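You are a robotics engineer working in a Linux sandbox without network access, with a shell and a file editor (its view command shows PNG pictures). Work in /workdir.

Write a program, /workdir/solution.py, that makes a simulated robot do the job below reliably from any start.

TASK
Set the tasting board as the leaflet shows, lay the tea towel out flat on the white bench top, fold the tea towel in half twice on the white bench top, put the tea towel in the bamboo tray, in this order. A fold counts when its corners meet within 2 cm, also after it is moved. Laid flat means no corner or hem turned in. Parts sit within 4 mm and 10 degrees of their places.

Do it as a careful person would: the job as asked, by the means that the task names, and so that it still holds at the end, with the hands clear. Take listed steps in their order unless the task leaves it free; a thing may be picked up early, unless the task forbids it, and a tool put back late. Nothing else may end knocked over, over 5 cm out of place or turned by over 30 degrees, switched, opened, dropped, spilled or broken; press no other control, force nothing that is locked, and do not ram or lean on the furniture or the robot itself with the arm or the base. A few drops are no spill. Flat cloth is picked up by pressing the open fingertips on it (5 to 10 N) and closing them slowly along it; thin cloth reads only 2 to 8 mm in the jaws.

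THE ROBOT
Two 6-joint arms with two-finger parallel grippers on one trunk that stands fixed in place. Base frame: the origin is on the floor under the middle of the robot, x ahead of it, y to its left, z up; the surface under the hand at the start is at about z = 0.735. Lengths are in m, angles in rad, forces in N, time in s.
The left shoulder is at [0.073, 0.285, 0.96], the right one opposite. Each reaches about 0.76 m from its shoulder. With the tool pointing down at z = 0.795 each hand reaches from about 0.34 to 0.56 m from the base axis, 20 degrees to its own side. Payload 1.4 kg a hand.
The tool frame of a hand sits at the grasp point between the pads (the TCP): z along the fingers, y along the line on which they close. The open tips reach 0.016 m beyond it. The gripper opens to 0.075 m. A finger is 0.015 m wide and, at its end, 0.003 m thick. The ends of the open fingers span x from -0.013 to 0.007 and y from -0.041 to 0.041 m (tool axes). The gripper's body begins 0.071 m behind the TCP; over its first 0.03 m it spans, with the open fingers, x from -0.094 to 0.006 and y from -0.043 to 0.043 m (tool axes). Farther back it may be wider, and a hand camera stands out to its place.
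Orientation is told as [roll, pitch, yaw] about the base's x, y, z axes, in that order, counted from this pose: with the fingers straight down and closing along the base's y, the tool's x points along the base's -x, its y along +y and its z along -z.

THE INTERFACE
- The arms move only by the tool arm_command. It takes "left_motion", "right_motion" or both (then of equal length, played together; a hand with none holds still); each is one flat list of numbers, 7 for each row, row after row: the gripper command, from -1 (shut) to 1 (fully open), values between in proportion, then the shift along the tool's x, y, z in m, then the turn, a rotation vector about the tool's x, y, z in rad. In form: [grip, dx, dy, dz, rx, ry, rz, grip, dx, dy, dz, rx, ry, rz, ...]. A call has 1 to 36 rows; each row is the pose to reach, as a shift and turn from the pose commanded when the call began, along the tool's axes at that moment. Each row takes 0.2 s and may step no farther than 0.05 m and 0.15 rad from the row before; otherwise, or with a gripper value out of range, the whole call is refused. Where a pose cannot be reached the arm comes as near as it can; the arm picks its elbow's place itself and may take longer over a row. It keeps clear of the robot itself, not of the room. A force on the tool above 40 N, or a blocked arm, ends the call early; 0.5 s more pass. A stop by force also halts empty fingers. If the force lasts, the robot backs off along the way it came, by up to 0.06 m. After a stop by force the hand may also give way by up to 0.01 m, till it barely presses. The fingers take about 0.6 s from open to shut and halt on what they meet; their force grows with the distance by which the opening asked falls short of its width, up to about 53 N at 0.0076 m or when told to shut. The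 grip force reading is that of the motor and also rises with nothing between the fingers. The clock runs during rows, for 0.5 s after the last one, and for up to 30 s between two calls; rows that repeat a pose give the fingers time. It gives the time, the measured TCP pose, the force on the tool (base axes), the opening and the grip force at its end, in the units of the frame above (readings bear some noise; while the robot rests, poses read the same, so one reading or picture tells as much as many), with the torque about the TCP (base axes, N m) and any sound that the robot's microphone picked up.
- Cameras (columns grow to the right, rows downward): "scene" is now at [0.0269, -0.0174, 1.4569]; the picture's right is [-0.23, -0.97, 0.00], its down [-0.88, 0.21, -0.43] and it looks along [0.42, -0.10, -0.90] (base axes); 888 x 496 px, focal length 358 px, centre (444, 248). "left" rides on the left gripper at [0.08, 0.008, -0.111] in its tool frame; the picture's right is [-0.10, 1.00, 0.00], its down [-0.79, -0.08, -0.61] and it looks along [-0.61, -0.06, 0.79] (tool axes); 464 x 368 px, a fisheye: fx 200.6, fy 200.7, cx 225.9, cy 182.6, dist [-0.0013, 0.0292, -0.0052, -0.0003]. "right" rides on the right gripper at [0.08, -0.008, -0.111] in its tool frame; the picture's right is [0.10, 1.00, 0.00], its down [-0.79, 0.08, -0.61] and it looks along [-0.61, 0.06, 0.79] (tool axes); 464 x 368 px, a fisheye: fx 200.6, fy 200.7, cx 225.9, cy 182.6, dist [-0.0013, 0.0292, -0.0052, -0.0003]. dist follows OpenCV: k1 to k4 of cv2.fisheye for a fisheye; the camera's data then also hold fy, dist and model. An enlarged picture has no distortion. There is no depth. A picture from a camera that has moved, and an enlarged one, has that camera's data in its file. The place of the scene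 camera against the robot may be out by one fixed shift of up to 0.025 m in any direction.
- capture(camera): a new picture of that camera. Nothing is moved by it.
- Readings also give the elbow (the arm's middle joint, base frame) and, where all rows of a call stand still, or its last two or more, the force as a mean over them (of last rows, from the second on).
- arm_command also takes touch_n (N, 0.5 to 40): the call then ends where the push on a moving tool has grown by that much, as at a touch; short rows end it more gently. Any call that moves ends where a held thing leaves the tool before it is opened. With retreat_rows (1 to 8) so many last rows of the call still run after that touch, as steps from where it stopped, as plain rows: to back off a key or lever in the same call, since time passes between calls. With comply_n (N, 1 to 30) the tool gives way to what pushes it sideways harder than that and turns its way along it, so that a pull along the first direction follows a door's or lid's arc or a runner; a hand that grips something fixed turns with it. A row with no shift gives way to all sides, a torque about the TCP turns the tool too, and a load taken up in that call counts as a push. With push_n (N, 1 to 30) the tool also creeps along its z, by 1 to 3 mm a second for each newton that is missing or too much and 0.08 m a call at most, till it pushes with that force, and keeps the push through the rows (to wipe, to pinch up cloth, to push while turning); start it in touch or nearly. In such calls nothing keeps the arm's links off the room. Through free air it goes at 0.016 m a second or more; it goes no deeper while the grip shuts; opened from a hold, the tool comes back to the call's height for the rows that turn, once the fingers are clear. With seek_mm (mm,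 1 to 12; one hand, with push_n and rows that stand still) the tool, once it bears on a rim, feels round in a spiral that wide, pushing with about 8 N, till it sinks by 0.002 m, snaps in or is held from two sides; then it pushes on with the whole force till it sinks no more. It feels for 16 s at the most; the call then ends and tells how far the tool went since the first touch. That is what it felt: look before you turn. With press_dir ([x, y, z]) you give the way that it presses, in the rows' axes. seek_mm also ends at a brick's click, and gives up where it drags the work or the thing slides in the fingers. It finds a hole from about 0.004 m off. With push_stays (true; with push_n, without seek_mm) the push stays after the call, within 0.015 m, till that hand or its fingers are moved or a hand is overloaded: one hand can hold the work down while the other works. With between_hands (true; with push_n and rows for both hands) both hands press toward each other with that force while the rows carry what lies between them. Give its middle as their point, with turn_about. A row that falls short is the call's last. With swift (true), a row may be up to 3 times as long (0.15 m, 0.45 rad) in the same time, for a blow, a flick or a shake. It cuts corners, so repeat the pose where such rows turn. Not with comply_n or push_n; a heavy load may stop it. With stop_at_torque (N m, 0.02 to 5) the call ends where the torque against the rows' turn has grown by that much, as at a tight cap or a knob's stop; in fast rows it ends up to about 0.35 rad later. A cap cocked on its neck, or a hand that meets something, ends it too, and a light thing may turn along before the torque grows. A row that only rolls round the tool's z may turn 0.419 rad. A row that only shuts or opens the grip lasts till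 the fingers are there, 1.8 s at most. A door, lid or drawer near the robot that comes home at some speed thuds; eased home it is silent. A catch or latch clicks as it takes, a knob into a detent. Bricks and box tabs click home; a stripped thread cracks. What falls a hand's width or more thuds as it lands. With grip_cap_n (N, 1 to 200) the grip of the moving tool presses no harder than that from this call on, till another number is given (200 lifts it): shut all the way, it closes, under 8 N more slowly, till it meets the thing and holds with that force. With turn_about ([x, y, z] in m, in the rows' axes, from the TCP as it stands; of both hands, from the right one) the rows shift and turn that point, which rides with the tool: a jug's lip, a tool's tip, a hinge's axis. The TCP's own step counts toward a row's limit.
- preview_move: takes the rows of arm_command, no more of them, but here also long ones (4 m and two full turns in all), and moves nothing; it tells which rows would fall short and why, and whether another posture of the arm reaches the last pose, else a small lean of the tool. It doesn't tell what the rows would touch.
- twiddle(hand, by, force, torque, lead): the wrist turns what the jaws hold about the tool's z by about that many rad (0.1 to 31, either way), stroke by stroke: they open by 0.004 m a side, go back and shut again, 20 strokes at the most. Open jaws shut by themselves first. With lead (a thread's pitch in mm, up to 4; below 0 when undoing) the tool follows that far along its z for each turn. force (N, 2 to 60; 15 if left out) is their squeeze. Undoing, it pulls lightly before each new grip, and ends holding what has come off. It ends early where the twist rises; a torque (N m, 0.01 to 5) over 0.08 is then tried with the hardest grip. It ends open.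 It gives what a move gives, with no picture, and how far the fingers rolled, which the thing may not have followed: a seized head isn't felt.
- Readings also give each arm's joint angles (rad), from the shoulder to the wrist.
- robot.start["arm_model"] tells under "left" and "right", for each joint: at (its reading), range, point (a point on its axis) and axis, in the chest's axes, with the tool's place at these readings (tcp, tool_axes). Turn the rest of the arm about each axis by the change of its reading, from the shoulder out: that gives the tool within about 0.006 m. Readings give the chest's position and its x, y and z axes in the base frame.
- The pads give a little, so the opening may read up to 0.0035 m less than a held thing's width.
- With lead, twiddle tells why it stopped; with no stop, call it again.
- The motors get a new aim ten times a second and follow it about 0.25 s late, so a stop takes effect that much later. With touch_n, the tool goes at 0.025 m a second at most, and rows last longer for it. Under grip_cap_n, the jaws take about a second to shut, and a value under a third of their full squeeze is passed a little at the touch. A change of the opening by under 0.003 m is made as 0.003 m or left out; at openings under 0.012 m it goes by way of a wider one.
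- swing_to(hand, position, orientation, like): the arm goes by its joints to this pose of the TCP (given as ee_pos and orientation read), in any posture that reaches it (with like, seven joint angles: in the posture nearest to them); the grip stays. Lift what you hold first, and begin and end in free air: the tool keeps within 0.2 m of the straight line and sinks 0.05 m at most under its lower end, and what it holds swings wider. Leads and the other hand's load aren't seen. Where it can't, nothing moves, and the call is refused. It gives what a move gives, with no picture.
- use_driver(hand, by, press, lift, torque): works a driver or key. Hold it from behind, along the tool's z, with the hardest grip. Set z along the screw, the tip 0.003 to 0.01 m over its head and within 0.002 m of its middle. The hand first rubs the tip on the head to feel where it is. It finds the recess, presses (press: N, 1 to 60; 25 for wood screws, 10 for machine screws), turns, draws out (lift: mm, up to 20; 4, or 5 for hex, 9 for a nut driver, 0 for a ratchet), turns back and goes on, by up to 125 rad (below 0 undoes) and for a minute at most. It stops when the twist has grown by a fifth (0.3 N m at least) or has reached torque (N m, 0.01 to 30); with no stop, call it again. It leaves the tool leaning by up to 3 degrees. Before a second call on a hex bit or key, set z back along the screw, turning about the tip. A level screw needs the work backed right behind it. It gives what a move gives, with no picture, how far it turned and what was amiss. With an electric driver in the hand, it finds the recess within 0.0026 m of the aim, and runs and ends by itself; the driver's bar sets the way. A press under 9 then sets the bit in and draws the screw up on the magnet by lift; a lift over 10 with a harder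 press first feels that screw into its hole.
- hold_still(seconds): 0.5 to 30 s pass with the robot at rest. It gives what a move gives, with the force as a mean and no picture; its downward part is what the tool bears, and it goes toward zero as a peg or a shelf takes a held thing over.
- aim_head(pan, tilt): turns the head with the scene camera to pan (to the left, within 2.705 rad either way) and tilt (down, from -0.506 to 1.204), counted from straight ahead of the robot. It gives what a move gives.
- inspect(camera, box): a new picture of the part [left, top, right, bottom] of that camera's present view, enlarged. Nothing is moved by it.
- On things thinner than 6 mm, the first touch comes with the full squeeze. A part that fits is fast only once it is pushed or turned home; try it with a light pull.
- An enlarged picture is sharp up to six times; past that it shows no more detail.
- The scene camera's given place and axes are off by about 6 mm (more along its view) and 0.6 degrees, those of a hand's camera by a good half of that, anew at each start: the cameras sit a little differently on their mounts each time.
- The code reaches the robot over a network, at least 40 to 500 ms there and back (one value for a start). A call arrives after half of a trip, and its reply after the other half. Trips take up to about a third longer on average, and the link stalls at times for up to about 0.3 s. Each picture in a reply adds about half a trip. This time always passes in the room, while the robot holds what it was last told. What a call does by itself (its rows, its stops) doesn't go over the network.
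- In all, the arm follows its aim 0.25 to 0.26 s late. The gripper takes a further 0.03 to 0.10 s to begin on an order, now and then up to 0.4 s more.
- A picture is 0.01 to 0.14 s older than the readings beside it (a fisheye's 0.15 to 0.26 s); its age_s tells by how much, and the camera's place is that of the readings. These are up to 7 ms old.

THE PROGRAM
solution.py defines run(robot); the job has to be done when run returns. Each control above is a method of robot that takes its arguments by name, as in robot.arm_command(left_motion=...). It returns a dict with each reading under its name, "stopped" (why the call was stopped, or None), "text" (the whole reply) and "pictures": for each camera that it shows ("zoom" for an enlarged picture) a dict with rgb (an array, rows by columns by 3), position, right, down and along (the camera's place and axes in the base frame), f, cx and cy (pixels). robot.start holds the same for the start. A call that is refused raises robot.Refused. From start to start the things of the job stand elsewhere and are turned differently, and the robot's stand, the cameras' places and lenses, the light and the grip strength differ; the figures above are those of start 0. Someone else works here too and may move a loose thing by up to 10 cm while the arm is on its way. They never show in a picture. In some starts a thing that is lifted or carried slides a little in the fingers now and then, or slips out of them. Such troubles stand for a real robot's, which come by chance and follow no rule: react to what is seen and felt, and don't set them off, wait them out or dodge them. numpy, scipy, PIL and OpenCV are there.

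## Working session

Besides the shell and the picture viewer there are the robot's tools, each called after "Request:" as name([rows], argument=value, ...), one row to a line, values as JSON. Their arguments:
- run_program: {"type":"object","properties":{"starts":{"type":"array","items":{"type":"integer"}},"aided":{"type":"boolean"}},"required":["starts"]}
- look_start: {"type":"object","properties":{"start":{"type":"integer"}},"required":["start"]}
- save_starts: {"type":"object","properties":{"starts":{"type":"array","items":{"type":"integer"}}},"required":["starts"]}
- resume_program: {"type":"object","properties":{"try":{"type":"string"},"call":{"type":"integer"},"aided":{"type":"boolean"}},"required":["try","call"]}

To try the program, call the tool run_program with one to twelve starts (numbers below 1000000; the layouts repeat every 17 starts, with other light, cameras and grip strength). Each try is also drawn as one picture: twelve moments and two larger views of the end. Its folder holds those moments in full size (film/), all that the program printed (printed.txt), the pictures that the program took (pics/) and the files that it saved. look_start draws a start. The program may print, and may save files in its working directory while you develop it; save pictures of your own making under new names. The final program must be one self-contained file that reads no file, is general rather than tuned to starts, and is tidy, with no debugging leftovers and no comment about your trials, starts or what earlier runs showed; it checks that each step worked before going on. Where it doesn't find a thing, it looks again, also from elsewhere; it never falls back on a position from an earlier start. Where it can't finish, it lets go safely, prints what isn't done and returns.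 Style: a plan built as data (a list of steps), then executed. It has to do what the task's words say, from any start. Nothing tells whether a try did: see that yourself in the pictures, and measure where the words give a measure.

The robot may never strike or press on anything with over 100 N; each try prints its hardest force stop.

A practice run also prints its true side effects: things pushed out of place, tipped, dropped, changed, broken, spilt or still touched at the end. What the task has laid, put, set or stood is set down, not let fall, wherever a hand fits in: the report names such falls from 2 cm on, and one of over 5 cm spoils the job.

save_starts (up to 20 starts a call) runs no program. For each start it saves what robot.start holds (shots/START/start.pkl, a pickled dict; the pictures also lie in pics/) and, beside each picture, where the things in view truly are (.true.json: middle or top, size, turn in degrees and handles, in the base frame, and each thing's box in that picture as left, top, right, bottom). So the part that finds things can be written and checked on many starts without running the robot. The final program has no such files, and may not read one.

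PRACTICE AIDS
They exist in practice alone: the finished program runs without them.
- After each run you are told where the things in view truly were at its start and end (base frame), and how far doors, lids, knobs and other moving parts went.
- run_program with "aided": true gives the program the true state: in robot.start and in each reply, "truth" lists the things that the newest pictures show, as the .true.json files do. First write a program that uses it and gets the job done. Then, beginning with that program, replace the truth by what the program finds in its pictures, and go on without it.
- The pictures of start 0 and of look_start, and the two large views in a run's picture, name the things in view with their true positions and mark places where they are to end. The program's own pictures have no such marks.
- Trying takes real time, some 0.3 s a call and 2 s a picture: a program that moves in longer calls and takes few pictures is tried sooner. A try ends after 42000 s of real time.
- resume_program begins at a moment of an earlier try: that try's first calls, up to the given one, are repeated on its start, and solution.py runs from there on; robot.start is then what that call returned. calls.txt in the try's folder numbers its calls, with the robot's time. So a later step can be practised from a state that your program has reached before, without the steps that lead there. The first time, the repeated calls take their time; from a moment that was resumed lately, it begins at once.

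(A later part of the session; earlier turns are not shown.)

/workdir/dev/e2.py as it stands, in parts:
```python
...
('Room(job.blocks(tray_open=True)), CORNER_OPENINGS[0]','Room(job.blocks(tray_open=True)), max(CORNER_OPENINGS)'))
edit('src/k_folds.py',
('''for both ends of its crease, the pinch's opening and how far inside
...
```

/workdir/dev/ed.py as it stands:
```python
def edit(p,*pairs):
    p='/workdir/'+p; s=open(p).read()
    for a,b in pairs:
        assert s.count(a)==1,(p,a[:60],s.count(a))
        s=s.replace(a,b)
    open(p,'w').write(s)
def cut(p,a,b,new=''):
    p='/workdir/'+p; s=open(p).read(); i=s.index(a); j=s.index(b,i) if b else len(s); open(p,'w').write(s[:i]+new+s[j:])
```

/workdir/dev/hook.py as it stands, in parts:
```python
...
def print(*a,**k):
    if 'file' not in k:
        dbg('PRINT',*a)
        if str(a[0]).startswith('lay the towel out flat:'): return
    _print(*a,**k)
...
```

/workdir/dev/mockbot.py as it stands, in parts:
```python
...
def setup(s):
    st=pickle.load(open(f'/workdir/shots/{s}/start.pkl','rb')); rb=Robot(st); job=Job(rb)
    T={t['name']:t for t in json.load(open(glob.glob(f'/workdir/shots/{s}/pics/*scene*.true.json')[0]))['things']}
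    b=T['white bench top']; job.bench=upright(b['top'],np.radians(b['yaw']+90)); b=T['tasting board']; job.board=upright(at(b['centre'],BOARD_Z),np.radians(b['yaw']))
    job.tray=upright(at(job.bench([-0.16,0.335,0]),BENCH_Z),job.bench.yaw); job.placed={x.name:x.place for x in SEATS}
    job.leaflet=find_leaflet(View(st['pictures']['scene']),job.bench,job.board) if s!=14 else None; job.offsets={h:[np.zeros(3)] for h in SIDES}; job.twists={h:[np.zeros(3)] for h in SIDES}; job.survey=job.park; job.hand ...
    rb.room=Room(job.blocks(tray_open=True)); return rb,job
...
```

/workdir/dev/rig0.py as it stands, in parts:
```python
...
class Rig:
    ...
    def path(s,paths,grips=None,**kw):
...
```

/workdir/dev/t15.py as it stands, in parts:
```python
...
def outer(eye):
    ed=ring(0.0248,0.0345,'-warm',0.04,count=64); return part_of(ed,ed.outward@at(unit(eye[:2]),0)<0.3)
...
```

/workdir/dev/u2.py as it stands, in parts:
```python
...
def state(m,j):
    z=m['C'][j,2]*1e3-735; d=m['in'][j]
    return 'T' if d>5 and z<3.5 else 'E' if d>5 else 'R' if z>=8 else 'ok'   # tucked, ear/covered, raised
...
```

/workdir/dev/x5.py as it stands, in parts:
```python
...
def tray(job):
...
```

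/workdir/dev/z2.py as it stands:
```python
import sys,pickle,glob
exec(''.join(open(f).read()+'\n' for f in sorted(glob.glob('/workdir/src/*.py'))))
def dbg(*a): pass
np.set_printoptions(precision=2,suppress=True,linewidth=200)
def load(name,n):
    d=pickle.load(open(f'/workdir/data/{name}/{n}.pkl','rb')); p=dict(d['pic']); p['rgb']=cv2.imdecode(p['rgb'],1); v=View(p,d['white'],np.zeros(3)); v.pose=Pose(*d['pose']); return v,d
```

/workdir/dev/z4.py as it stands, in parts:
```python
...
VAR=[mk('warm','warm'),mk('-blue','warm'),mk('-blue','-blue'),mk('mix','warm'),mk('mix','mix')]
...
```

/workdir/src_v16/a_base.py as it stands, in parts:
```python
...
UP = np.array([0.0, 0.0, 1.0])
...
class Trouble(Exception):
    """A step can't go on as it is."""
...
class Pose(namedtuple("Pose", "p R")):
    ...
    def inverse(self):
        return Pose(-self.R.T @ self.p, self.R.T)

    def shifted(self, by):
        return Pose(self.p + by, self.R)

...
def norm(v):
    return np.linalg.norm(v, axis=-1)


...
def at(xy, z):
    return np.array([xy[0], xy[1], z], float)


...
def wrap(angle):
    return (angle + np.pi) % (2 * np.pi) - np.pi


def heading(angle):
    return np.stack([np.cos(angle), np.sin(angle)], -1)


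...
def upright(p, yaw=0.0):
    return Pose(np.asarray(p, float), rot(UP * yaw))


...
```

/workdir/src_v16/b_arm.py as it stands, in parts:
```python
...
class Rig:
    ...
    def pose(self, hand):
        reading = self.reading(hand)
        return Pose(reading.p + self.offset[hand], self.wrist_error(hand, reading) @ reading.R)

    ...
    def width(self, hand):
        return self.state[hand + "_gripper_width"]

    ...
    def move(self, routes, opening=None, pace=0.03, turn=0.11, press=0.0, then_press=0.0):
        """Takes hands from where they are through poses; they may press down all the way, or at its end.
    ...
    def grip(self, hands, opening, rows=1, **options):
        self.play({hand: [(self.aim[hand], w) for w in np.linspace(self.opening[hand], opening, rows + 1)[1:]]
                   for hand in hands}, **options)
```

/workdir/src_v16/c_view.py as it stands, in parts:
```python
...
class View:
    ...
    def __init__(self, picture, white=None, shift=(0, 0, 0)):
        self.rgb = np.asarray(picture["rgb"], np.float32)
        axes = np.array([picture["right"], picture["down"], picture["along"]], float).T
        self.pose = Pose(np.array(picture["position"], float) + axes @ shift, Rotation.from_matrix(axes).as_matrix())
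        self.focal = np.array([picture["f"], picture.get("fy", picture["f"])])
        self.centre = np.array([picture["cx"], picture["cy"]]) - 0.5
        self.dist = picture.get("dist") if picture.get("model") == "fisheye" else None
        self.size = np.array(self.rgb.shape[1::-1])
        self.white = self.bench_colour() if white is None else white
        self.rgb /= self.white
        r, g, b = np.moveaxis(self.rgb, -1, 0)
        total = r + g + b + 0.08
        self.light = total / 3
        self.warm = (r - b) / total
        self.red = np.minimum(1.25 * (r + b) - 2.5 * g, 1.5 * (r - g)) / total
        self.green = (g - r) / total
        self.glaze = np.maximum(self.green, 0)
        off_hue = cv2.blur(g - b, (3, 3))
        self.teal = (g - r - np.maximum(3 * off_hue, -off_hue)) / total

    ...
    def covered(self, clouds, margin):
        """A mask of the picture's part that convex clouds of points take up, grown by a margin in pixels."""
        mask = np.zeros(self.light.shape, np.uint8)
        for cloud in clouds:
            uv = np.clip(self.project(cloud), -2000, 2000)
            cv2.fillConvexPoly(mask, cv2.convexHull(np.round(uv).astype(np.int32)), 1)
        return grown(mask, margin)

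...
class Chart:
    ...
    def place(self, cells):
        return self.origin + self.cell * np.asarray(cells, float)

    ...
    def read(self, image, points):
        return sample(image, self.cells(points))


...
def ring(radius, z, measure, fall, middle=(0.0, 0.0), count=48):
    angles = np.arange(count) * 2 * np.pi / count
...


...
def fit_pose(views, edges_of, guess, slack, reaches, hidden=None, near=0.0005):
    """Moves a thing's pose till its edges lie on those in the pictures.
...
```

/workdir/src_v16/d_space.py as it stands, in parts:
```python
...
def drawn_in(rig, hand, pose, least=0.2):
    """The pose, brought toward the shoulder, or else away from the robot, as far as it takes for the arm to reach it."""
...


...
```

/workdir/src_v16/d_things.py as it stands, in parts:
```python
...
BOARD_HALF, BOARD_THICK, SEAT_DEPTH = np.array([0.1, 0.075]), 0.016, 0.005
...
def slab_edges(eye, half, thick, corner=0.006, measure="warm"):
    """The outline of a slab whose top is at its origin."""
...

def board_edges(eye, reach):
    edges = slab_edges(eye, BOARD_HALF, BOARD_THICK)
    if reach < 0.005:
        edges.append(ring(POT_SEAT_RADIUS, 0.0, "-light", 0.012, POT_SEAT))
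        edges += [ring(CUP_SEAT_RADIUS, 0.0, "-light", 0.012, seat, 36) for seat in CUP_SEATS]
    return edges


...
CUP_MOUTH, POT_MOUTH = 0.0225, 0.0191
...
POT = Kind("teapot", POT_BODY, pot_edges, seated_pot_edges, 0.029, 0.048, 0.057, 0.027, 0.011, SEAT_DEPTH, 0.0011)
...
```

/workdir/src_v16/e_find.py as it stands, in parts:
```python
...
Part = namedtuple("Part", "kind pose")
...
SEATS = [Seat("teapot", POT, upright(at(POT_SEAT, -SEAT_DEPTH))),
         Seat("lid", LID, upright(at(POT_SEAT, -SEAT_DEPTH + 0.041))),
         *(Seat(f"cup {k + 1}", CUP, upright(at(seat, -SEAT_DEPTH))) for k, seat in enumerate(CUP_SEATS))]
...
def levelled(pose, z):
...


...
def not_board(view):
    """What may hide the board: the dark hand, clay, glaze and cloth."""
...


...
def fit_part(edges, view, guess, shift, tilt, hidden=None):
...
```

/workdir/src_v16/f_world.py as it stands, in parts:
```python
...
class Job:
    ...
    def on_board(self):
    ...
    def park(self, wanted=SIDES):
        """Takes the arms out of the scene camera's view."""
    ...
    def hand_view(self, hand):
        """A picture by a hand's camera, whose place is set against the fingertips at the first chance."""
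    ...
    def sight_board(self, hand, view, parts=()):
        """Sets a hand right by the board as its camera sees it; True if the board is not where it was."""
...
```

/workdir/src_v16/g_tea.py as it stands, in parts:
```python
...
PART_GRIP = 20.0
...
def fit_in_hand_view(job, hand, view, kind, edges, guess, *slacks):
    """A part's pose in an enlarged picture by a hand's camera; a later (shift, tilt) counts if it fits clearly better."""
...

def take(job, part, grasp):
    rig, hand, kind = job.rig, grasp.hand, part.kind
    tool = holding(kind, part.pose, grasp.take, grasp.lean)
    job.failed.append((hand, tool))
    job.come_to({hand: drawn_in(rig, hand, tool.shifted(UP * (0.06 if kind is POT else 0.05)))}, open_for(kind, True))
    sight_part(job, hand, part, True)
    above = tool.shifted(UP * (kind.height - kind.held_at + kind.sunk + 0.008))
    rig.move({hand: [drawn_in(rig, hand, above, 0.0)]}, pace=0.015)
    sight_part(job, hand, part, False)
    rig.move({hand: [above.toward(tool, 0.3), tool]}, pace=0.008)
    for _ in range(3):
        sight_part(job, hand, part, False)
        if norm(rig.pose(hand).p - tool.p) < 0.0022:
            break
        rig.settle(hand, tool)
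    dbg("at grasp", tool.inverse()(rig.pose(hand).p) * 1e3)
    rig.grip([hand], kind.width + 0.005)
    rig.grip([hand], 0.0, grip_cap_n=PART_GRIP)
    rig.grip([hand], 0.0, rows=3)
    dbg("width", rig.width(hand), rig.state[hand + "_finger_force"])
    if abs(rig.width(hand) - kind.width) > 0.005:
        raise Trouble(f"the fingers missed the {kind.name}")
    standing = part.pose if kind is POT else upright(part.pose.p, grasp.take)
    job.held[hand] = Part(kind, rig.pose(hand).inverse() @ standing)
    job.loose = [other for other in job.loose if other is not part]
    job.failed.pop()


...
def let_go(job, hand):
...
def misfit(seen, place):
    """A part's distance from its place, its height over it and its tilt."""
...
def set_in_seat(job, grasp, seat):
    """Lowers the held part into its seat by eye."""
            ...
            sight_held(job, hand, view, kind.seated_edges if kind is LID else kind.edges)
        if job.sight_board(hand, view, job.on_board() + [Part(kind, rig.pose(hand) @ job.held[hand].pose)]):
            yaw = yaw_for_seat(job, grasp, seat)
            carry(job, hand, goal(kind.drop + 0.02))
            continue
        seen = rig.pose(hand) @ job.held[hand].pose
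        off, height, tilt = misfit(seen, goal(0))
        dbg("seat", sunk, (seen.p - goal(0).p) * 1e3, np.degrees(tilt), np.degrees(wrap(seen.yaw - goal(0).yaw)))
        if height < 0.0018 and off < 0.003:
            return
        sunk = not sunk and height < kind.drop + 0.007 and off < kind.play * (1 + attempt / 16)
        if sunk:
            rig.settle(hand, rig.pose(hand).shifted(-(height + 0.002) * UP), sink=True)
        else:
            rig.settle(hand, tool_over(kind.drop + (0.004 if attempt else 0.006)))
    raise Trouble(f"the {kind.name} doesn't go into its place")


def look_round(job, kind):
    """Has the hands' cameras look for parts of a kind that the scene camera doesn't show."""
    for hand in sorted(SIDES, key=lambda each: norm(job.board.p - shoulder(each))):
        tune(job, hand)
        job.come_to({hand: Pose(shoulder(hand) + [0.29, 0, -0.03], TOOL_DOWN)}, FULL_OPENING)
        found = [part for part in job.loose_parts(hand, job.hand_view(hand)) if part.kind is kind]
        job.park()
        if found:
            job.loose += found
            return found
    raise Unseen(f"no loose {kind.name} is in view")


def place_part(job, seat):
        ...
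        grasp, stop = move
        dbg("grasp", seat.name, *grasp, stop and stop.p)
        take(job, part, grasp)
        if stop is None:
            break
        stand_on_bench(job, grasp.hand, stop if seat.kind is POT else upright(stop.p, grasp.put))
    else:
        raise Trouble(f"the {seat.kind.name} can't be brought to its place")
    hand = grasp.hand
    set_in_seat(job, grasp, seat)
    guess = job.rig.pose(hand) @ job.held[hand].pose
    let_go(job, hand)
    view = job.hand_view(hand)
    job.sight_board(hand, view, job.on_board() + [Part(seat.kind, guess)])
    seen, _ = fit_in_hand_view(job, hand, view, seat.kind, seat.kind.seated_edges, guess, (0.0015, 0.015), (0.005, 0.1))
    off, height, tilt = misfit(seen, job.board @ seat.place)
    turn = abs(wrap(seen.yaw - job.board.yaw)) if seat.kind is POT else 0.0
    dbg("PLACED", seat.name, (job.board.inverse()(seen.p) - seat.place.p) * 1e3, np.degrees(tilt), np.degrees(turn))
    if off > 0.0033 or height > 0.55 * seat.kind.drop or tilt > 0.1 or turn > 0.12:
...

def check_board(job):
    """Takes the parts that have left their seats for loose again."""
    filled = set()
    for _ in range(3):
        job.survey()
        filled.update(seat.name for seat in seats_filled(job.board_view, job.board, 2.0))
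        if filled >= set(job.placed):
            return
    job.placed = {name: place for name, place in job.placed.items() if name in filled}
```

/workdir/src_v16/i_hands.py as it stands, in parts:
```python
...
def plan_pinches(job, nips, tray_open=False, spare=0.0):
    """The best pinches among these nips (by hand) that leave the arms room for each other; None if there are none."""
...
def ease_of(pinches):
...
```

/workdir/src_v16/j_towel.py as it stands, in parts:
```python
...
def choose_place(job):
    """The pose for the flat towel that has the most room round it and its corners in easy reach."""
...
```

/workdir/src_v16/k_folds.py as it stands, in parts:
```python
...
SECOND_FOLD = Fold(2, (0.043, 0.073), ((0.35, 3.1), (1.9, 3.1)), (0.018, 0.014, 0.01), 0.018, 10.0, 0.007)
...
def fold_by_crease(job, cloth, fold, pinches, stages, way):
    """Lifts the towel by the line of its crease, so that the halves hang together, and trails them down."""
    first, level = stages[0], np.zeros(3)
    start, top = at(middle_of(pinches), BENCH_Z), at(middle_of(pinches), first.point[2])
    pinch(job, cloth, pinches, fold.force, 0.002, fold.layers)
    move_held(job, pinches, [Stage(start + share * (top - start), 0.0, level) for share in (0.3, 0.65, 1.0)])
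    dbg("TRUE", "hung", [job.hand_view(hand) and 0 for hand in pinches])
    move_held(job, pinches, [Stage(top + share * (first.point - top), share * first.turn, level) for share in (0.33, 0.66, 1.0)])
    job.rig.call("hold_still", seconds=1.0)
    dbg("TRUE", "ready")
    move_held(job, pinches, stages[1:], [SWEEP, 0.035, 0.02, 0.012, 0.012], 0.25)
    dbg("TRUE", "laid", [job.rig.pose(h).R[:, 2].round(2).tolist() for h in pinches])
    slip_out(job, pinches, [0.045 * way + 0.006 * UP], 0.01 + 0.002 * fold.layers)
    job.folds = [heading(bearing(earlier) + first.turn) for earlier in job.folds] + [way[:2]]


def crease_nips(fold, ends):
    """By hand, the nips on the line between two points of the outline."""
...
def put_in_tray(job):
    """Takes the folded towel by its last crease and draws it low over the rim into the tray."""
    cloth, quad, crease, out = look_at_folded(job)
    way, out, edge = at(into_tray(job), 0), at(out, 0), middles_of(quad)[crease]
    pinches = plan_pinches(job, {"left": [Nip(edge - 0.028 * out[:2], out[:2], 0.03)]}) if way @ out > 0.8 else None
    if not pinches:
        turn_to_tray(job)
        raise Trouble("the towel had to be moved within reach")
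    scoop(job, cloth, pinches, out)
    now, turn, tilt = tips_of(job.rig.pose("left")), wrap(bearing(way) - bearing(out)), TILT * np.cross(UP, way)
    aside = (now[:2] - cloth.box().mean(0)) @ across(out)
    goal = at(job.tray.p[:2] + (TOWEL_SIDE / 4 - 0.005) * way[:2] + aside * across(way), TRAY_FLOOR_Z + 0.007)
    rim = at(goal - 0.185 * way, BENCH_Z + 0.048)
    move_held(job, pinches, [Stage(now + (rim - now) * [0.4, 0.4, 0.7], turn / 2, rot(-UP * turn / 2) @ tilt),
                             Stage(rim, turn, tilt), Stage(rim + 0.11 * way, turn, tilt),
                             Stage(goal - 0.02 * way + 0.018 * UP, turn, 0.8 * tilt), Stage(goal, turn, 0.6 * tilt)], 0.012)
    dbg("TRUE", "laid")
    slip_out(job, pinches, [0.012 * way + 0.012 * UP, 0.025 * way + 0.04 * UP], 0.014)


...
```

```bash
cd /workdir/dev; cat > z5.py <<'E'
exec(open('z4.py').read().split('def one')[0])
def withcups(be,cups):
    def f(eye,reach):
        e=be(eye,reach)
        return e+[ring(CUP_MOUTH,s.place.p[2]+0.0334+DZ,'glaze',0.012,s.place.p[:2],16) for s in cups]
    return f
DZ=-0.001
def one(name):
    L=open(f'/workdir/runs/{name}/dbg.txt').read().splitlines(); board=None; out=[]; last=-99
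    for l in L:
        if 'STEP lay' in l: break
        if ' survey ' in l:
            m=re.search(r'survey \[(.*?)\] (\S+) (\[.*?\])',l); board=upright(np.array(m[1].split(),float),np.radians(float(m[2]))); placed=eval(m[3]); cnt=0
        if ' seat True' in l and 'lid' in placed and cnt<2:
            cnt+=1; n=int(l.split()[0])-1
            try: v,d=load(name,n); z,_=load(name,n+1)
            except Exception: continue
            if not d['truth']: continue
            v.blue=v.rgb[...,2]; v.mix=v.warm-0.3*v.blue
            T=d['truth']; B=[t for t in T if t['name']=='tasting board']
            if not B: continue
            s=SEATS[len(placed)]; tb=upright(at(B[0]['centre'],0.751),np.radians(B[0]['yaw']))
            if abs(wrap(tb.yaw-board.yaw))>2: tb=tb@upright([0,0,0],np.pi)
            tc=min((tb.inverse()(np.array(t['centre'])-0.0175*UP)-s.place.p for t in T if t['name']=='tasting cup'),key=norm)
            if norm(tb.p-board.p)>0.03: continue
            c=fit_part(cup_edges,z,(board@s.place).shifted(0.002*UP),0.004,0.03,np.zeros(z.light.shape,np.float32))
            parts=[Part(q.kind,board@q.place) for q in SEATS[:len(placed)+1]]
            hidden=np.maximum(not_board(v),v.covered([p.pose(p.kind.body) for p in parts],3)); row=[]
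            for be in VAR:
                f=fit_pose([v],be,board,[0.012,0.012,0.008,0.04,0.04,0.08],[0.006,0.003,0.002,0.001],[hidden])
                row.append([*(f.pose.inverse()(c.pose(0.0175*UP))-0.0175*UP-s.place.p-tc)*1e3,f.share,tc[2]*1e3])
            out.append((name,n,np.array(row),s.name))
    return out
names=[os.path.basename(p) for p in sorted(glob.glob('/workdir/data/0[3-7]*')) if os.path.exists(f'/workdir/runs/{os.path.basename(p)}/dbg.txt')]
with Pool(2) as p: R=sum(p.map(one,names),[])
A=np.array([r[2] for r in R]); print(len(R),len({r[0] for r in R}))
for k in range(len(VAR)):
    e=A[:,k]; print(k,'mean',e.mean(0),'sd',e.std(0),'xy pct',np.percentile(norm(e[:,:2]),[50,90,100]),'z',np.percentile(e[:,2],[0,10,90,100]))
for nm in('cup 1','cup 2','cup 3'):
    a=np.array([r[2] for r in R if r[3]==nm]); print(nm,len(a),*[f'{a[:,k,:3].mean(0)}+-{a[:,k,:3].std(0)}' for k in (0,1,4)])
print(np.sort(A[:,0,4]).round(0))
for r in R:
    if norm(r[2][:,:2]).max()>2.2 or np.abs(r[2][:,2]).max()>3: print(r[0],r[1],r[3],*[x[:3] for x in r[2][[0,1,2,4]].round(1)],r[2][0,4].round())
E
time python3 z5.py
```

```text
90 23
0 mean [ 1.08 -0.65  0.42  0.91  0.61] sd [1.55 0.7  1.96 0.08 2.83] xy pct [1.26 3.65 5.47] z [-3.54 -2.8   2.25  2.54]
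1 mean [ 0.36 -0.23  1.42  0.92  0.61] sd [0.9  0.59 0.99 0.09 2.83] xy pct [0.96 1.78 2.41] z [-0.13  0.17  2.46  4.36]
2 mean [ 0.36 -0.16  1.14  0.88  0.61] sd [1.05 0.63 1.1  0.12 2.83] xy pct [0.84 1.78 6.55] z [-1.56  0.12  2.41  4.63]
3 mean [ 0.56 -0.38  1.12  0.94  0.61] sd [0.99 0.53 1.13 0.08 2.83] xy pct [1.08 1.94 2.89] z [-1.89 -0.43  2.28  3.47]
4 mean [ 0.5  -0.36  1.08  0.93  0.61] sd [0.9  0.51 1.05 0.09 2.83] xy pct [1.03 1.74 2.64] z [-1.42 -0.35  2.05  3.59]
cup 1 26 [-0.33 -0.37  1.5 ]+-[0.58 0.61 0.87] [-0.45 -0.5   2.09]+-[0.86 0.47 1.02] [-0.35 -0.51  1.8 ]+-[0.7  0.44 0.78]
cup 2 24 [ 0.46 -0.48  1.88]+-[0.64 0.47 0.42] [ 0.43 -0.47  1.9 ]+-[0.65 0.47 0.4 ] [ 0.38 -0.41  1.67]+-[0.59 0.46 0.35]
cup 3 40 [ 2.38 -0.94 -1.17]+-[1.32 0.75 1.86] [0.83 0.1  0.69]+-[0.65 0.56 0.7 ] [ 1.12 -0.23  0.25]+-[0.66 0.55 0.88]
[-1. -1. -1. -1. -1. -1. -1. -1. -1. -1. -1. -1. -1. -1. -1. -1. -1. -1. -1. -1. -1. -1. -1. -1. -1. -1. -1. -1. -1. -1. -1. -1. -1. -1. -1. -1. -1. -1. -1. -1. -0. -0. -0. -0. -0. -0. -0. -0. -0.
 -0. -0. -0. -0. -0. -0. -0. -0. -0. -0. -0. -0.  1.  1.  1.  1.  1.  1.  5.  5.  5.  5.  6.  6.  6.  6.  6.  6.  6.  6.  6.  6.  6.  6.  6.  6.  6.  6.  6.  6.  6.]
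064_start238 186 cup 1 [-0.2  0.1  0.7] [-0.6 -1.7  3.3] [-0.5 -1.6  3.5] [-0.3 -1.   2.1] -0.0
064_start238 290 cup 3 [ 2.7  0.1 -2. ] [ 1.1  1.  -0. ] [0.8 1.1 0.1] [ 1.3  0.7 -0.4] 6.0
064_start238 310 cup 3 [ 2.5 -0.9 -2. ] [ 0.9  0.1 -0. ] [ 0.8  0.2 -0.2] [ 1.2 -0.2 -0.5] 6.0
064_start238 399 cup 3 [ 3.  -0.8 -1.7] [1.6 0.2 0.2] [1.4 0.2 0.2] [ 1.9 -0.2 -0.4] -0.0
064_start239 266 cup 3 [ 2.5 -1.5 -1.6] [ 0.8 -0.4  0.3] [ 0.8 -0.2  0.4] [ 1.4 -0.7 -0.4] 6.0
064_start239 274 cup 3 [ 2.1 -1.8 -1.2] [ 0.2 -0.6  0.8] [-0.2 -0.6  1. ] [ 0.3 -1.   0.6] -0.0
064_start241 289 cup 3 [ 2.4 -2.1 -1.8] [ 0.7 -1.1  0.4] [ 0.3 -1.1  0.5] [ 0.8 -1.4  0.2] -0.0
064_start244 159 cup 1 [ 0.7 -0.2  0.5] [ 0.7 -0.2  0.5] [ 6.6  0.2 -0. ] [0.7 0.  0.3] -0.0
064_start244 282 cup 3 [ 2.5 -2.4 -2. ] [ 0.6 -0.9  0.3] [ 0.7 -0.8 -0.2] [ 0.9 -1.2 -0.2] -0.0
064_start245 159 cup 1 [-1.   1.1  1.3] [-1.8  0.1  3.4] [-1.8 -0.   3.8] [-1.5  0.2  2.9] -0.0
064_start247 288 cup 3 [ 3.7 -1.4 -2.7] [ 1.1 -0.   0.2] [0.7 0.2 0.5] [ 2.5 -0.8 -1.4] 6.0
064_start247 300 cup 3 [ 3.5 -1.2 -3. ] [0.3 0.3 0.8] [-0.3  0.3  0.9] [ 1.8 -0.5 -1.2] 6.0
072_start262 167 cup 1 [-1.5 -0.2  2.4] [-2.3 -0.8  4.4] [-2.2 -1.   4.6] [-1.9 -0.6  3.6] -1.0
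072_start263 397 cup 3 [ 1.1 -0.3  2.5] [2.3 0.3 2. ] [1.9 0.3 1.9] [1.5 0.  2.3] 1.0
072_start264 335 cup 3 [ 3.1 -1.7 -3.5] [0.  0.  0.2] [-0.3  0.1  0.2] [ 0.1 -0.3 -0. ] 6.0
072_start264 347 cup 3 [ 5.3 -1.5 -2.8] [2.3 0.4 0.8] [2.1 0.5 0.6] [2.5 0.  0.4] 6.0
072_start264 458 cup 3 [ 4.1 -1.2 -2.9] [1.5 0.6 0.1] [1.1 0.6 0.3] [ 1.6  0.1 -0. ] 6.0
072_start264 474 cup 3 [ 3.8 -1.2 -3.2] [0.9 0.6 0.4] [0.5 0.6 0.4] [ 1.2 -0.  -0.1] 6.0
072_start264 564 cup 3 [ 4.1 -1.1 -3.2] [ 1.5  0.7 -0.1] [1.2 0.8 0. ] [ 1.8  0.4 -0.3] 6.0
072_start264 592 cup 3 [ 3.4 -1.5 -2.8] [0.5 0.4 0.6] [0.2 0.6 0.7] [ 1. -0. -0.] 6.0
072_start264 670 cup 3 [ 4.5 -1.8 -3.5] [1.3 0.3 0.2] [0.8 0.3 0.5] [ 1.4 -0.2  0.2] 6.0
072_start264 686 cup 3 [ 4.1 -1.3 -3.5] [1.1 0.6 0.2] [0.9 0.6 0.2] [1.2 0.2 0. ] 6.0
072_start266 297 cup 3 [0.7 1.6 1.8] [0.7 1.6 1.8] [1.9 1.2 0.8] [1.2 1.1 1.2] -0.0
072_start267 290 cup 3 [ 3.  -0.7 -1.3] [1.4 0.5 0.7] [1.1 0.6 0.7] [1.6 0.2 0.3] -0.0
072_start269 167 cup 1 [-0.2 -0.4  0.8] [-0.7 -1.1  3.1] [-0.7 -1.2  3.6] [-0.3 -0.8  2. ] -0.0
072_start269 284 cup 3 [ 3.7 -1.3 -3.4] [1.1 0.2 0. ] [0.8 0.2 0.1] [ 1.  0. -0.] 6.0
072_start269 292 cup 3 [ 3.5 -1.1 -3. ] [1.  0.1 0.2] [0.7 0.2 0.3] [ 0.9 -0.1  0.2] 6.0
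072_start270 262 cup 3 [ 3.  -0.8 -1.3] [1.7 0.  0.4] [1.4 0.1 0.5] [ 1.9 -0.3 -0. ] 1.0
072_start271 171 cup 1 [-1.1  0.2  2.2] [-1.7 -0.7  4.1] [-1.6 -0.8  4.3] [-1.3 -0.4  3.4] 5.0
072_start271 179 cup 1 [-1.5 -0.1  2.2] [-2.1 -0.3  3.7] [-2.1 -0.5  4. ] [-1.7  0.   2.8] -0.0
072_start272 168 cup 1 [-0.3  0.7 -1. ] [-0.9 -0.9  2.5] [-0.7 -0.9  3.2] [-0.4 -0.   0.4] -0.0
072_start272 313 cup 3 [ 3.5 -0.6 -0.7] [1.8 0.6 1.1] [1.6 0.8 1. ] [2.3 0.1 0.4] 5.0
072_start272 321 cup 3 [ 2.8 -1.5 -1.4] [ 1.2 -0.3  0.3] [ 0.9 -0.1  0.2] [ 1.6 -0.8 -0.3] 6.0
072_start273 262 cup 3 [ 2.7 -1.8 -2.6] [ 0.6 -0.4  0. ] [ 0.3 -0.4  0.2] [ 0.8 -0.8 -0.3] 6.0
real	0m10.839s
user	0m18.841s
sys	0m0.235s
```

```bash
cd /workdir/dev; cat > e1.py <<'E'
from ed import *
edit('src/c_view.py',("        self.red = ","        self.timber = self.warm - 0.3 * b  # tells wood from the white bench also where it lies in the shade\n        self.red = "))
edit('src/d_things.py',("def board_edges(eye, reach):\n    edges = slab_edges(eye, BOARD_HALF, BOARD_THICK)","def board_edges(eye, reach):\n    edges = slab_edges(eye, BOARD_HALF, BOARD_THICK, measure=\"timber\" if norm(eye) < 0.4 else \"warm\")"))
edit('src/g_tea.py',
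('''    rig.grip([hand], kind.width + 0.005)
    rig.grip([hand], 0.0, grip_cap_n=PART_GRIP)
    rig.grip([hand], 0.0, rows=3)
    dbg("width", rig.width(hand), rig.state[hand + "_finger_force"])
    if abs(rig.width(hand) - kind.width) > 0.005:
        raise Trouble(f"the fingers missed the {kind.name}")
    standing = part.pose if kind is POT else upright(part.pose.p, grasp.take)
    job.held[hand] = Part(kind, rig.pose(hand).inverse() @ standing)
''','''    shut_on(job, hand, kind, part.pose if kind is POT else upright(part.pose.p, grasp.take))
'''),
('''def take(job, part, grasp):''','''def shut_on(job, hand, kind, pose):
    """Shuts the fingers on a part that stands between them in this pose."""
    rig = job.rig
    rig.grip([hand], kind.width + 0.005)
    rig.grip([hand], 0.0, grip_cap_n=PART_GRIP)
    rig.grip([hand], 0.0, rows=3)
    dbg("width", rig.width(hand), rig.state[hand + "_finger_force"])
    if abs(rig.width(hand) - kind.width) > 0.005:
        raise Trouble(f"the fingers missed the {kind.name}")
    job.held[hand] = Part(kind, rig.pose(hand).inverse() @ pose)


def take(job, part, grasp):'''),
("if height < 0.0018 and off < 0.003:","if height < 0.0026 and off < 0.003:"),
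('''def look_round(job, kind):''','''def leave_in_seat(job, grasp, seat):
    """Sets the held part in its seat and lets go; takes it again if it then doesn't sit right."""
    rig, hand, kind = job.rig, grasp.hand, seat.kind
    for attempt in range(4):
        set_in_seat(job, grasp, seat)
        tool = rig.pose(hand)
        guess = tool @ job.held[hand].pose
        let_go(job, hand)
        view = job.hand_view(hand)
        job.sight_board(hand, view, job.on_board() + [Part(kind, guess)])
        seen, _ = fit_in_hand_view(job, hand, view, kind, kind.seated_edges, guess, (0.0015, 0.015), (0.005, 0.1))
        off, height, tilt = misfit(seen, job.board @ seat.place)
        turn = abs(wrap(seen.yaw - job.board.yaw)) if kind is POT else 0.0
        dbg("PLACED", seat.name, (job.board.inverse()(seen.p) - seat.place.p) * 1e3, np.degrees(tilt), np.degrees(turn))
        if off < 0.0033 + 0.0003 * attempt and height < 0.8 * kind.drop and tilt < 0.1 + 0.02 * attempt and turn < 0.12:
            job.placed[seat.name] = job.board.inverse() @ levelled(seen, (job.board @ seat.place).p[2])
            return
        tool = tool.shifted(at(seen(kind.held_at * UP) - guess(kind.held_at * UP), 0))
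        rig.move({hand: [drawn_in(rig, hand, tool.shifted(0.02 * UP), 0.0), tool]}, pace=0.006)
        shut_on(job, hand, kind, seen)
    raise Trouble(f"the {kind.name} doesn't sit right")


def look_round(job, kind):'''))
cut('src/g_tea.py','''    hand = grasp.hand
    set_in_seat(job, grasp, seat)
    guess = job.rig''','''def check_board''','''    leave_in_seat(job, grasp, seat)


''')
edit('src/k_folds.py',("0.01 + 0.002 * fold.layers)","0.024)"),("0.025 * way + 0.04 * UP], 0.014)","0.025 * way + 0.04 * UP], 0.03)"))
E
cat ed.py; python3 e1.py; tail -22 ../src/g_tea.py; cat mock.py | head -70; cat x3.py
```

```text
def edit(p,*pairs):
    p='/workdir/'+p; s=open(p).read()
    for a,b in pairs:
        assert s.count(a)==1,(p,a[:60],s.count(a))
        s=s.replace(a,b)
    open(p,'w').write(s)
def cut(p,a,b,new=''):
    p='/workdir/'+p; s=open(p).read(); i=s.index(a); j=s.index(b,i) if b else len(s); open(p,'w').write(s[:i]+new+s[j:])
                draw_board_in(job)
            raise Trouble(f"no hand can move the {seat.kind.name}")
        grasp, stop = move
        dbg("grasp", seat.name, *grasp, stop and stop.p)
        take(job, part, grasp)
        if stop is None:
            break
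        stand_on_bench(job, grasp.hand, stop if seat.kind is POT else upright(stop.p, grasp.put))
    else:
        raise Trouble(f"the {seat.kind.name} can't be brought to its place")
    leave_in_seat(job, grasp, seat)


def check_board(job):
    """Takes the parts that have left their seats for loose again."""
    filled = set()
    for _ in range(3):
        job.survey()
        filled.update(seat.name for seat in seats_filled(job.board_view, job.board, 2.0))
        if filled >= set(job.placed):
            return
    job.placed = {name: place for name, place in job.placed.items() if name in filled}
"""kinematic dry run of the towel steps on synthetic towels"""
import lib
from t16 import *
import json,time
exec(open('x2.py').read().split('class TimeUp')[0]); lib.V=V
exec(open('mockbot.py').read())
if __name__=='__main__':
    lib.dbg=lambda *a:None
    heap=synth(np.array([[0.36,-0.1],[0.5,-0.12],[0.53,0.02],[0.47,0.13],[0.35,0.1]]))
    for s in [int(a) for a in sys.argv[1:]]:
        rb,job=setup(s%17)
        if s%17==14: job.leaflet=None
        job.park(); job.place=P=choose_place(job); print(s,P.p[:2].round(2),end=' ')
        h=TOWEL_SIDE/2; rect=lambda x0,x1,y0,y1:P(lifted([[x0,y0],[x1,y0],[x1,y1],[x0,y1]],0))[:,:2]
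        def lay(c): job.park(); lay_out(job,c,choose_corners(job,c,0.048,0),INSET)
        def over(c,f=turn_over,d=INSET):
            job.park(); p=hem_pinches(job,c,c.square(P.yaw))
            if not p[0]: raise Trouble('no hem')
            f(job,c,*p)
        def strokes(c,near):
            sq=c.square(P.yaw,near); out=''
            for g in c.gaps(sq):
                if flaw(g)>1: job.park(); out+='y' if stroke(job,c,sq,g) else 'N'
            if 'N' in out: raise Trouble(out)
        def shake(c,cr,l): job.park(); job.creases=[(np.array(w),1) for w in cr]; shake_out(job,c,l)
        if os.environ.get('HEAP'):
            trial('heap',rb,lay,heap); trial('shake',rb,shake,heap,[],2); w=into_tray(job)
            for e in (1,-1):
                trial('shT',rb,shake,synth(job.tray.p[:2]+SQUARE@np.array([w,across(w)])*h/2),[w,e*across(w)],8)
                trial('shP',rb,shake,synth(rect(-h/2,h/2,-h/2,h/2)),[[-1,0],[0,e]],2)
        rb.verbose=len(sys.argv)==2; trial('over',rb,over,synth(rect(-h,h,-h,h))); trial('hemlay',rb,over,synth(rect(-h,h,-h,h)),lay_out,0.024); cl=P.p[0]-0.26-h
        flat=synth(rect(-h,h,-h,h)); ir=lib.iron; N=[0]
        def ironed(job,c,g,l=1):
            r=rb.rows; ir(job,c,g,l); N[0]+=rb.rows-r>40
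        lib.iron=ironed
        for k in range(4): job.park(); trial('i%d'%k,rb,ironed,job,flat,flat.gaps(flat.square(P.yaw))[k])
        print('n',N[0],end=' '); N[0]=0
        L={'c':flat}; pl=choose_lay; sl=slide_towel
        def laid(w): way=L['way']; g=L['p'][-1].point+way*0.02; u=across(way[:2]); return synth(np.array([g[:2]-b*way[:2]+e*w*u for b,e in ((0,-1),(0,1),(h,1),(h,-1))]))
        def spy(job,fold,p,w,way,turn,goals): L['p']=pl(job,fold,p,w,way,turn,goals); L['way']=way; L['pin']=p; L['c']=laid(w/2); return L['p']
        lib.choose_lay=spy
        def spy2(job,c,l,turn,goal):
            f=job.folds[-1]; sl(job,c,l,turn,goal); t=wrap(bearing(job.folds[-1])-bearing(f)); sh=t/turn if abs(turn)>1e-3 else 1; print('s%.1f'%t,end=' ')
            L['c']=synth(c.middle+sh*(goal-c.middle)+(lifted(c.box()-c.middle,0)@rot(UP*t).T)[:,:2])
        lib.slide_towel=spy2
        lib.look_at_towel=lambda job,l=1:(job.park(),L['c'])[1]
        def show(): print(L['p'][-1].point[:2].round(2),*['%.2f'%x for x,_ in held_poses(job,rb.room,L['pin'],L['p'][-1]).values()],end=' ')
        if rb.verbose: lib.dbg=lambda *a:a[0] in('slide','crease pinches','lengthwise') and print('\n',*a)
        job.curled_end=(1,-1)[s//17%2]
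        for sg in(1,-1):
            L['c']=synth(P(lifted(SQUARE*h@np.array([[1,0.02*sg],[0.02*sg,1]]),0))[:,:2]); trial('sq',rb,pull_square,job); print(int(rb.rows>40),end=' ')
        L['c']=flat; trial('f1',rb,fold_once,job)
        if job.folds:
            show(); trial('iron',rb,iron_corners,job); print(N[0],end=' '); trial('turn',rb,turn_lengthwise,job); trial('f2',rb,fold_again,job)
        if len(job.folds)==2:
            show(); trial('iron',rb,iron_corners,job); print(N[0],end=' '); trial('turn',rb,turn_to_tray,job); trial('tray',rb,put_in_tray,job)
        lib.choose_lay=pl; lib.slide_towel=sl; lib.iron=ir; print()
exec(open('/workdir/dev/x2.py').read().split('def main(robot)')[0])
_nips=crease_nips
def crease_nips(fold,ends):
    N=_nips(fold,ends)
    if fold.layers==2:
        N={h:[n._replace(spot=n.spot+o*n.way*np.sign(n.way[0])) for n in each] for (h,each),o in zip(N.items(),V.get('off',(0,0)))}
    return N
if 'code' in V: exec(V['code'])
def main(robot):
    job=Job(robot); dbg('V',START,V)
    job.survey(); loose=job.loose; job.loose_parts=lambda c,view:loose
    for hand in SIDES: tune(job,hand)
    job.place=choose_place(job); job.park()
    t=_towel(); C=np.array(t['own_corners'])[:,:2]; first=V['first']
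    if first>8:
        c=_look(job,2); out=unit(c.middle-C.mean(0)); b=c.box(); ax=unit(np.roll(b,-1,0)-b)
        ways=sorted(ax,key=lambda a:-a@out)
        job.folds=[ways[0]] if first<=12 else sorted(ways[:2],key=lambda a:a@V['last'])
        job.curled_end=-np.sign(job.folds[0][1]) if first==12 else 1.0
    for number in V['steps']:
        step=PLAN[number]; dbg('STEP',step.name)
        ok=carry_out(job,step); report(job,step.action.__name__,ok)
        if not ok: break
```

```bash
cd /workdir/dev; cat > z6.py <<'E'
exec(open('mock.py').read().split("if __name__")[0])
lib.dbg=lambda *a:None
for s in [int(a) for a in sys.argv[1:]]:
    rb,job=setup(s%17)
    if s%17==14: job.leaflet=None
    job.park(); job.place=P=choose_place(job); print(s,P.p[:2].round(3),round(P.yaw,2),'tray',job.tray.p[:2].round(2),'board',job.board.p[:2].round(2)); t=time.time()
    for end in(1,-1):
        for dy in(0.03,0.015,0,-0.015,-0.03,-0.045):
            row=[]
            for angle in(-0.3,0,0.3,0.5):
                for dx in(-0.075,-0.05,-0.025,0,0.025):
                    middle,line=P([dx,dy,0])[:2],heading(P.yaw+np.pi/2+angle)
                    e=ease_of(plan_pinches(job,crease_nips(SECOND_FOLD,middle+np.outer([-1,1],end*0.072*line)))); row.append('  .' if e<-5 else '%3d'%round(10*e))
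                row.append(' |')
            print('%2d %6.3f'%(end,dy),''.join(row))
    print((time.time()-t)/240)
E
python3 z6.py 1 0 5; grep -n "lengthwise (" ../runs/072*/dbg.txt | cut -c9-100 | awk '{print $1,$4,$5,$6,$7}' | sed 's/.dbg.txt//' | tr '\n' ';'; grep -h "crease pinches" ../runs/072*/dbg.txt | awk '{print}' | grep -v "0.12, -0.99" | cut -c27-170 | head -30
```

```text
1 [ 0.41  -0.065] 0.0 tray [0.36 0.23] board [ 0.48 -0.36]
 1  0.030   3  3  3  3  3 |  4  4  4  4  3 |  4  4  4  4  4 |  4  4  4  4  4 |
 1  0.015   3  3  3  3  3 |  4  4  3  1  1 |  4  4  4  2  2 |  4  4  4  4  4 |
 1  0.000   3  3  3  3  3 |  4  4  1  0  . |  2  2  2  2  2 |  4  4  2  2  2 |
 1 -0.015   3  3  3  3  4 |  4  4  1  .  . |  2  .  .  2  2 | -3  3  3  3  3 |
 1 -0.030   5  5  5  5  6 |  4  4  .  .  . |  .  .  .  .  3 |  .  .  6  2  2 |
 1 -0.045   6  6  6  6  4 |  6  6  .  .  . |  .  .  .  .  . |  .  .  2  2  2 |
-1  0.030   3  3  3  3  3 |  4  4  4  4  3 |  4  4  4  4  4 |  4  4  4  4  4 |
-1  0.015   3  3  3  3  3 |  4  4  3  1  1 |  4  4  4  2  2 |  4  4  4  4  4 |
-1  0.000   3  3  3  3  3 |  4  4  1  0  . |  2  2  2  2  2 |  4  4  2  2  2 |
-1 -0.015   3  3  3  3  4 |  4  4  1  .  . |  2  .  .  2  2 | -3  3  3  3  3 |
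-1 -0.030   5  5  5  5  6 |  4  4  .  .  . |  .  .  .  .  3 |  .  .  6  2  2 |
-1 -0.045   6  6  6  6  4 |  6  6  .  .  . |  .  .  .  .  . |  .  .  2  2  2 |
0.39353056450684865
0 [ 0.41  -0.095] 0.0 tray [0.36 0.23] board [ 0.43 -0.41]
 1  0.030   3  3  3  3  3 |  4  4  4  4  4 |  4  4  4  4  4 |  4  4  4  4  2 |
 1  0.015   3  3  3  3  4 |  4  4  4  4  4 |  4  4  4  4  4 |  5  5  3  3  3 |
 1  0.000   5  5  5  5  6 |  4  4  1  1  1 |  6  3  3  3  3 |  6  6  6  2  2 |
 1 -0.015   6  6  6  6  6 |  7  3 -4  6  6 |  6  6  6  6  6 |  3  2  2  2  2 |
 1 -0.030   6  6  6 -2  1 |  4  .  .  2  6 |  .  6  6  6  6 |  3  2  2  .  . |
 1 -0.045   6  6  6  .  . |  .  .  .  .  2 |  .  2  6  6  6 |  .  .  .  .  . |
-1  0.030   3  3  3  3  3 |  4  4  4  4  4 |  4  4  4  4  4 |  4  4  4  4  2 |
-1  0.015   3  3  3  3  4 |  4  4  4  4  4 |  4  4  4  4  4 |  5  5  3  3  3 |
-1  0.000   5  5  5  5  6 |  4  4  1  1  1 |  6  3  3  3  3 |  6  6  6  2  2 |
-1 -0.015   6  6  6  6  6 |  7  3 -4  6  6 |  6  6  6  6  6 |  3  2  2  2  2 |
-1 -0.030   6  6  6 -2  1 |  4  .  .  2  6 |  .  6  6  6  6 |  3  2  2  .  . |
-1 -0.045   6  6  6  .  . |  .  .  .  .  2 |  .  2  6  6  6 |  .  .  .  .  . |
0.37222094436486564
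5 [0.4 0.1] 0.0 tray [0.36 0.43] board [ 0.45 -0.22]
 1  0.030   2  2  2  2  2 |  3  3  3  3  3 |  4  4  4  4  3 |  4  4  4  4  2 |
 1  0.015   2  2  2  2  2 |  3  3  3  3  3 |  4  4  4  4  4 |  6  6  6  6  5 |
 1  0.000   6  6  6  6  6 |  3  3  3  3  3 |  5  6  6  6  6 |  6  6  6  6  6 |
 1 -0.015   6  6  6  6  6 |  6  6  6 -1 -4 |  7  4  5  6  6 |  6  6  6  6  6 |
 1 -0.030   6  6  6  6  6 |  6  6  2  .  . |  2  .  .  6  6 |  3  6  6  6  6 |
 1 -0.045   6  6  6  6  5 |  6  6  .  .  . |  .  .  .  1  6 |  .  .  6  6  6 |
-1  0.030   2  2  2  2  2 |  3  3  3  3  3 |  4  4  4  4  3 |  4  4  4  4  2 |
-1  0.015   2  2  2  2  2 |  3  3  3  3  3 |  4  4  4  4  4 |  6  6  6  6  5 |
-1  0.000   6  6  6  6  6 |  3  3  3  3  3 |  5  6  6  6  6 |  6  6  6  6  6 |
-1 -0.015   6  6  6  6  6 |  6  6  6 -1 -4 |  7  4  5  6  6 |  6  6  6  6  6 |
-1 -0.030   6  6  6  6  6 |  6  6  2  .  . |  2  .  .  6  6 |  3  6  6  6  6 |
-1 -0.045   6  6  6  6  5 |  6  6  .  .  . |  .  .  .  1  6 |  .  .  6  6  6 |
0.3565325011809667
072_start262:438: lengthwise (0.0, -0.03) 0.0;072_start262:783:1136 (0.0, -0.03) 0.0 1.0;072_start263:643: lengthwise (0.025, -0.03) 0.3;072_start263:664:1014 (0.025, -0.03) 0.3 1.0;072_start263:685:1036 (0.025, -0.03) 0.3 1.0;072_start263:694:1042 (0.025, -0.03) 0.3 1.0;072_start263:896:1336 (0.025, -0.03) 0.3 1.0;072_start263:917:1359 (0.025, -0.03) 0.3 1.0;072_start263:938:1381 (0.025, -0.03) 0.3 1.0;072_start263:947:1387 (0.025, -0.03) 0.3 1.0;072_start264:852:1159 (0.0, 0.0) 0.0 1.0;072_start264:1373:1893 (0.0, 0.0) 0.0 -1.0;072_start264:2031:2824 (0.0, 0.0) 0.0 -1.0;072_start265:583: lengthwise (-0.025, -0.03) 0.0;072_start266:689:1003 (0.0, -0.03) 0.0 -1.0;072_start266:1165:1687 (0.0, -0.03) 0.0 -1.0;072_start266:1911:2754 (0.0, -0.03) 0.0 1.0;072_start267:731:1080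 (0.0, 0.0) 0.0 1.0;072_start267:1406:2063 (0.0, 0.0) 0.0 1.0;072_start269:569: lengthwise (0.0, -0.03) 0.0;072_start270:376: lengthwise (-0.025, -0.03) 0.0;072_start270:706:1050 (-0.025, -0.03) 0.0 -1.0;072_start270:1694:2486 (-0.025, -0.03) 0.0 1.0;072_start271:944:1383 (0.0, -0.03) 0.0 -1.0;072_start272:2047:2892 (0.0, -0.03) 0.0 1.0;072_start273:636: lengthwise (0.0, -0.03) 0.3;072_start273:657: lengthwise (0.0, -0.03) 0.3;072_start273:666: lengthwise (0.0, -0.03) 0.3;072_start273:675: lengthwise (0.0, -0.03) 0.3;072_start273:1097:1546 (0.0, -0.03) 0.3 1.0;072_start273:1142:1601 (-0.025, -0.03) 0.3 1.0;072_start273:1163:1623 (-0.025, -0.03) -0.3 1.0;072_start273:1186:1649 (-0.025, -0.03) 0.3 1.0;072_start273:1689:2404 (0.0, -0.03) 0.3 1.0;072_start273:1710:2427 (0.0, -0.03) 0.3 1.0;072_start273:1731:2449 (-0.025, -0.03) 0.3 1.0; ('right', [0.417, -0.13], [-0.0, 0.72, -0.7], 1.58, 0.61) ('left', [0.416, -0.017], [0.0, -0.72, -0.7], -1.57, 0.64)
 ('right', [0.413, -0.129], [0.08, 0.71, -0.7], 1.46, 0.62) ('left', [0.426, -0.017], [-0.08, -0.71, -0.7], -1.68, 0.63)
 ('right', [0.346, 0.144], [0.1, 0.23, -0.97], 1.16, 0.96) ('left', [0.457, 0.397], [0.0, 0.0, -1.0], 1.16, 0.89)
 ('right', [0.353, 0.163], [0.15, 0.34, -0.93], 1.16, 0.92) ('left', [0.462, 0.416], [0.0, 0.0, -1.0], 1.16, 0.89)
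 ('right', [0.417, -0.122], [-0.04, 0.72, -0.7], 1.62, 0.61) ('left', [0.411, -0.008], [0.04, -0.72, -0.7], -1.52, 0.65)
 ('left', [0.42, 0.003], [0.01, -0.72, -0.7], -1.55, np.float64(0.48)) ('right', [0.422, -0.109], [-0.01, 0.72, -0.7], 1.59, 0.61)
 ('right', [0.437, -0.202], [0.0, 0.0, -1.0], 1.54, 0.85) ('left', [0.447, 0.08], [0.0, 0.0, -1.0], -1.6, 0.87)
 ('left', [0.412, -0.006], [0.08, -0.71, -0.7], -1.46, 0.65) ('right', [0.424, -0.119], [-0.08, 0.71, -0.7], 1.68, 0.6)
 ('left', [0.384, 0.128], [0.03, -0.66, -0.75], -1.53, np.float64(0.34)) ('right', [0.388, 0.015], [-0.03, 0.66, -0.75], 1.61, 0.69)
 ('left', [0.438, 0.045], [0.03, -0.72, -0.7], -1.53, 0.63) ('right', [0.443, -0.066], [-0.03, 0.72, -0.7], 1.61, 0.62)
 ('left', [0.441, 0.041], [0.08, -0.71, -0.7], -1.46, 0.64) ('right', [0.454, -0.067], [-0.08, 0.71, -0.7], 1.68, np.float64(0.55))
 ('right', [0.441, -0.071], [0.02, 0.72, -0.7], 1.54, 0.62) ('left', [0.444, 0.041], [-0.02, -0.72, -0.7], -1.6, 0.62)
 ('right', [0.431, -0.118], [-0.04, 0.72, -0.7], 1.63, 0.6) ('left', [0.425, -0.008], [0.04, -0.72, -0.7], -1.51, np.float64(0.5))
 ('right', [0.43, -0.134], [-0.04, 0.66, -0.75], 1.63, 0.65) ('left', [0.423, -0.025], [0.04, -0.72, -0.7], -1.51, 0.65)
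 ('left', [0.43, 0.022], [0.07, -0.71, -0.7], -1.48, 0.64) ('right', [0.44, -0.09], [-0.07, 0.71, -0.7], 1.66, 0.61)
 ('left', [0.401, 0.032], [0.08, -0.71, -0.7], -1.45, 0.65) ('right', [0.414, -0.077], [-0.08, 0.65, -0.75], 1.69, np.float64(0.05))
 ('left', [0.408, 0.029], [0.05, -0.72, -0.7], -1.51, 0.16) ('right', [0.416, -0.099], [-0.03, 0.48, -0.88], 1.64, 0.29)
 ('right', [0.406, -0.088], [0.03, 0.66, -0.75], 1.52, 0.68) ('left', [0.411, 0.022], [-0.04, -0.72, -0.7], -1.62, 0.63)
 ('left', [0.428, 0.007], [0.05, -0.72, -0.7], -1.5, 0.64) ('right', [0.435, -0.102], [-0.05, 0.72, -0.7], 1.64, 0.61)
 ('right', [0.422, -0.183], [-0.07, 0.66, -0.75], 1.67, 0.63) ('left', [0.411, -0.072], [0.07, -0.71, -0.7], -1.47, 0.67)
 ('right', [0.437, -0.146], [-0.23, 0.62, -0.75], 1.93, 0.61) ('left', [0.396, -0.036], [0.25, -0.67, -0.7], -1.21, np.float64(0.18))
```

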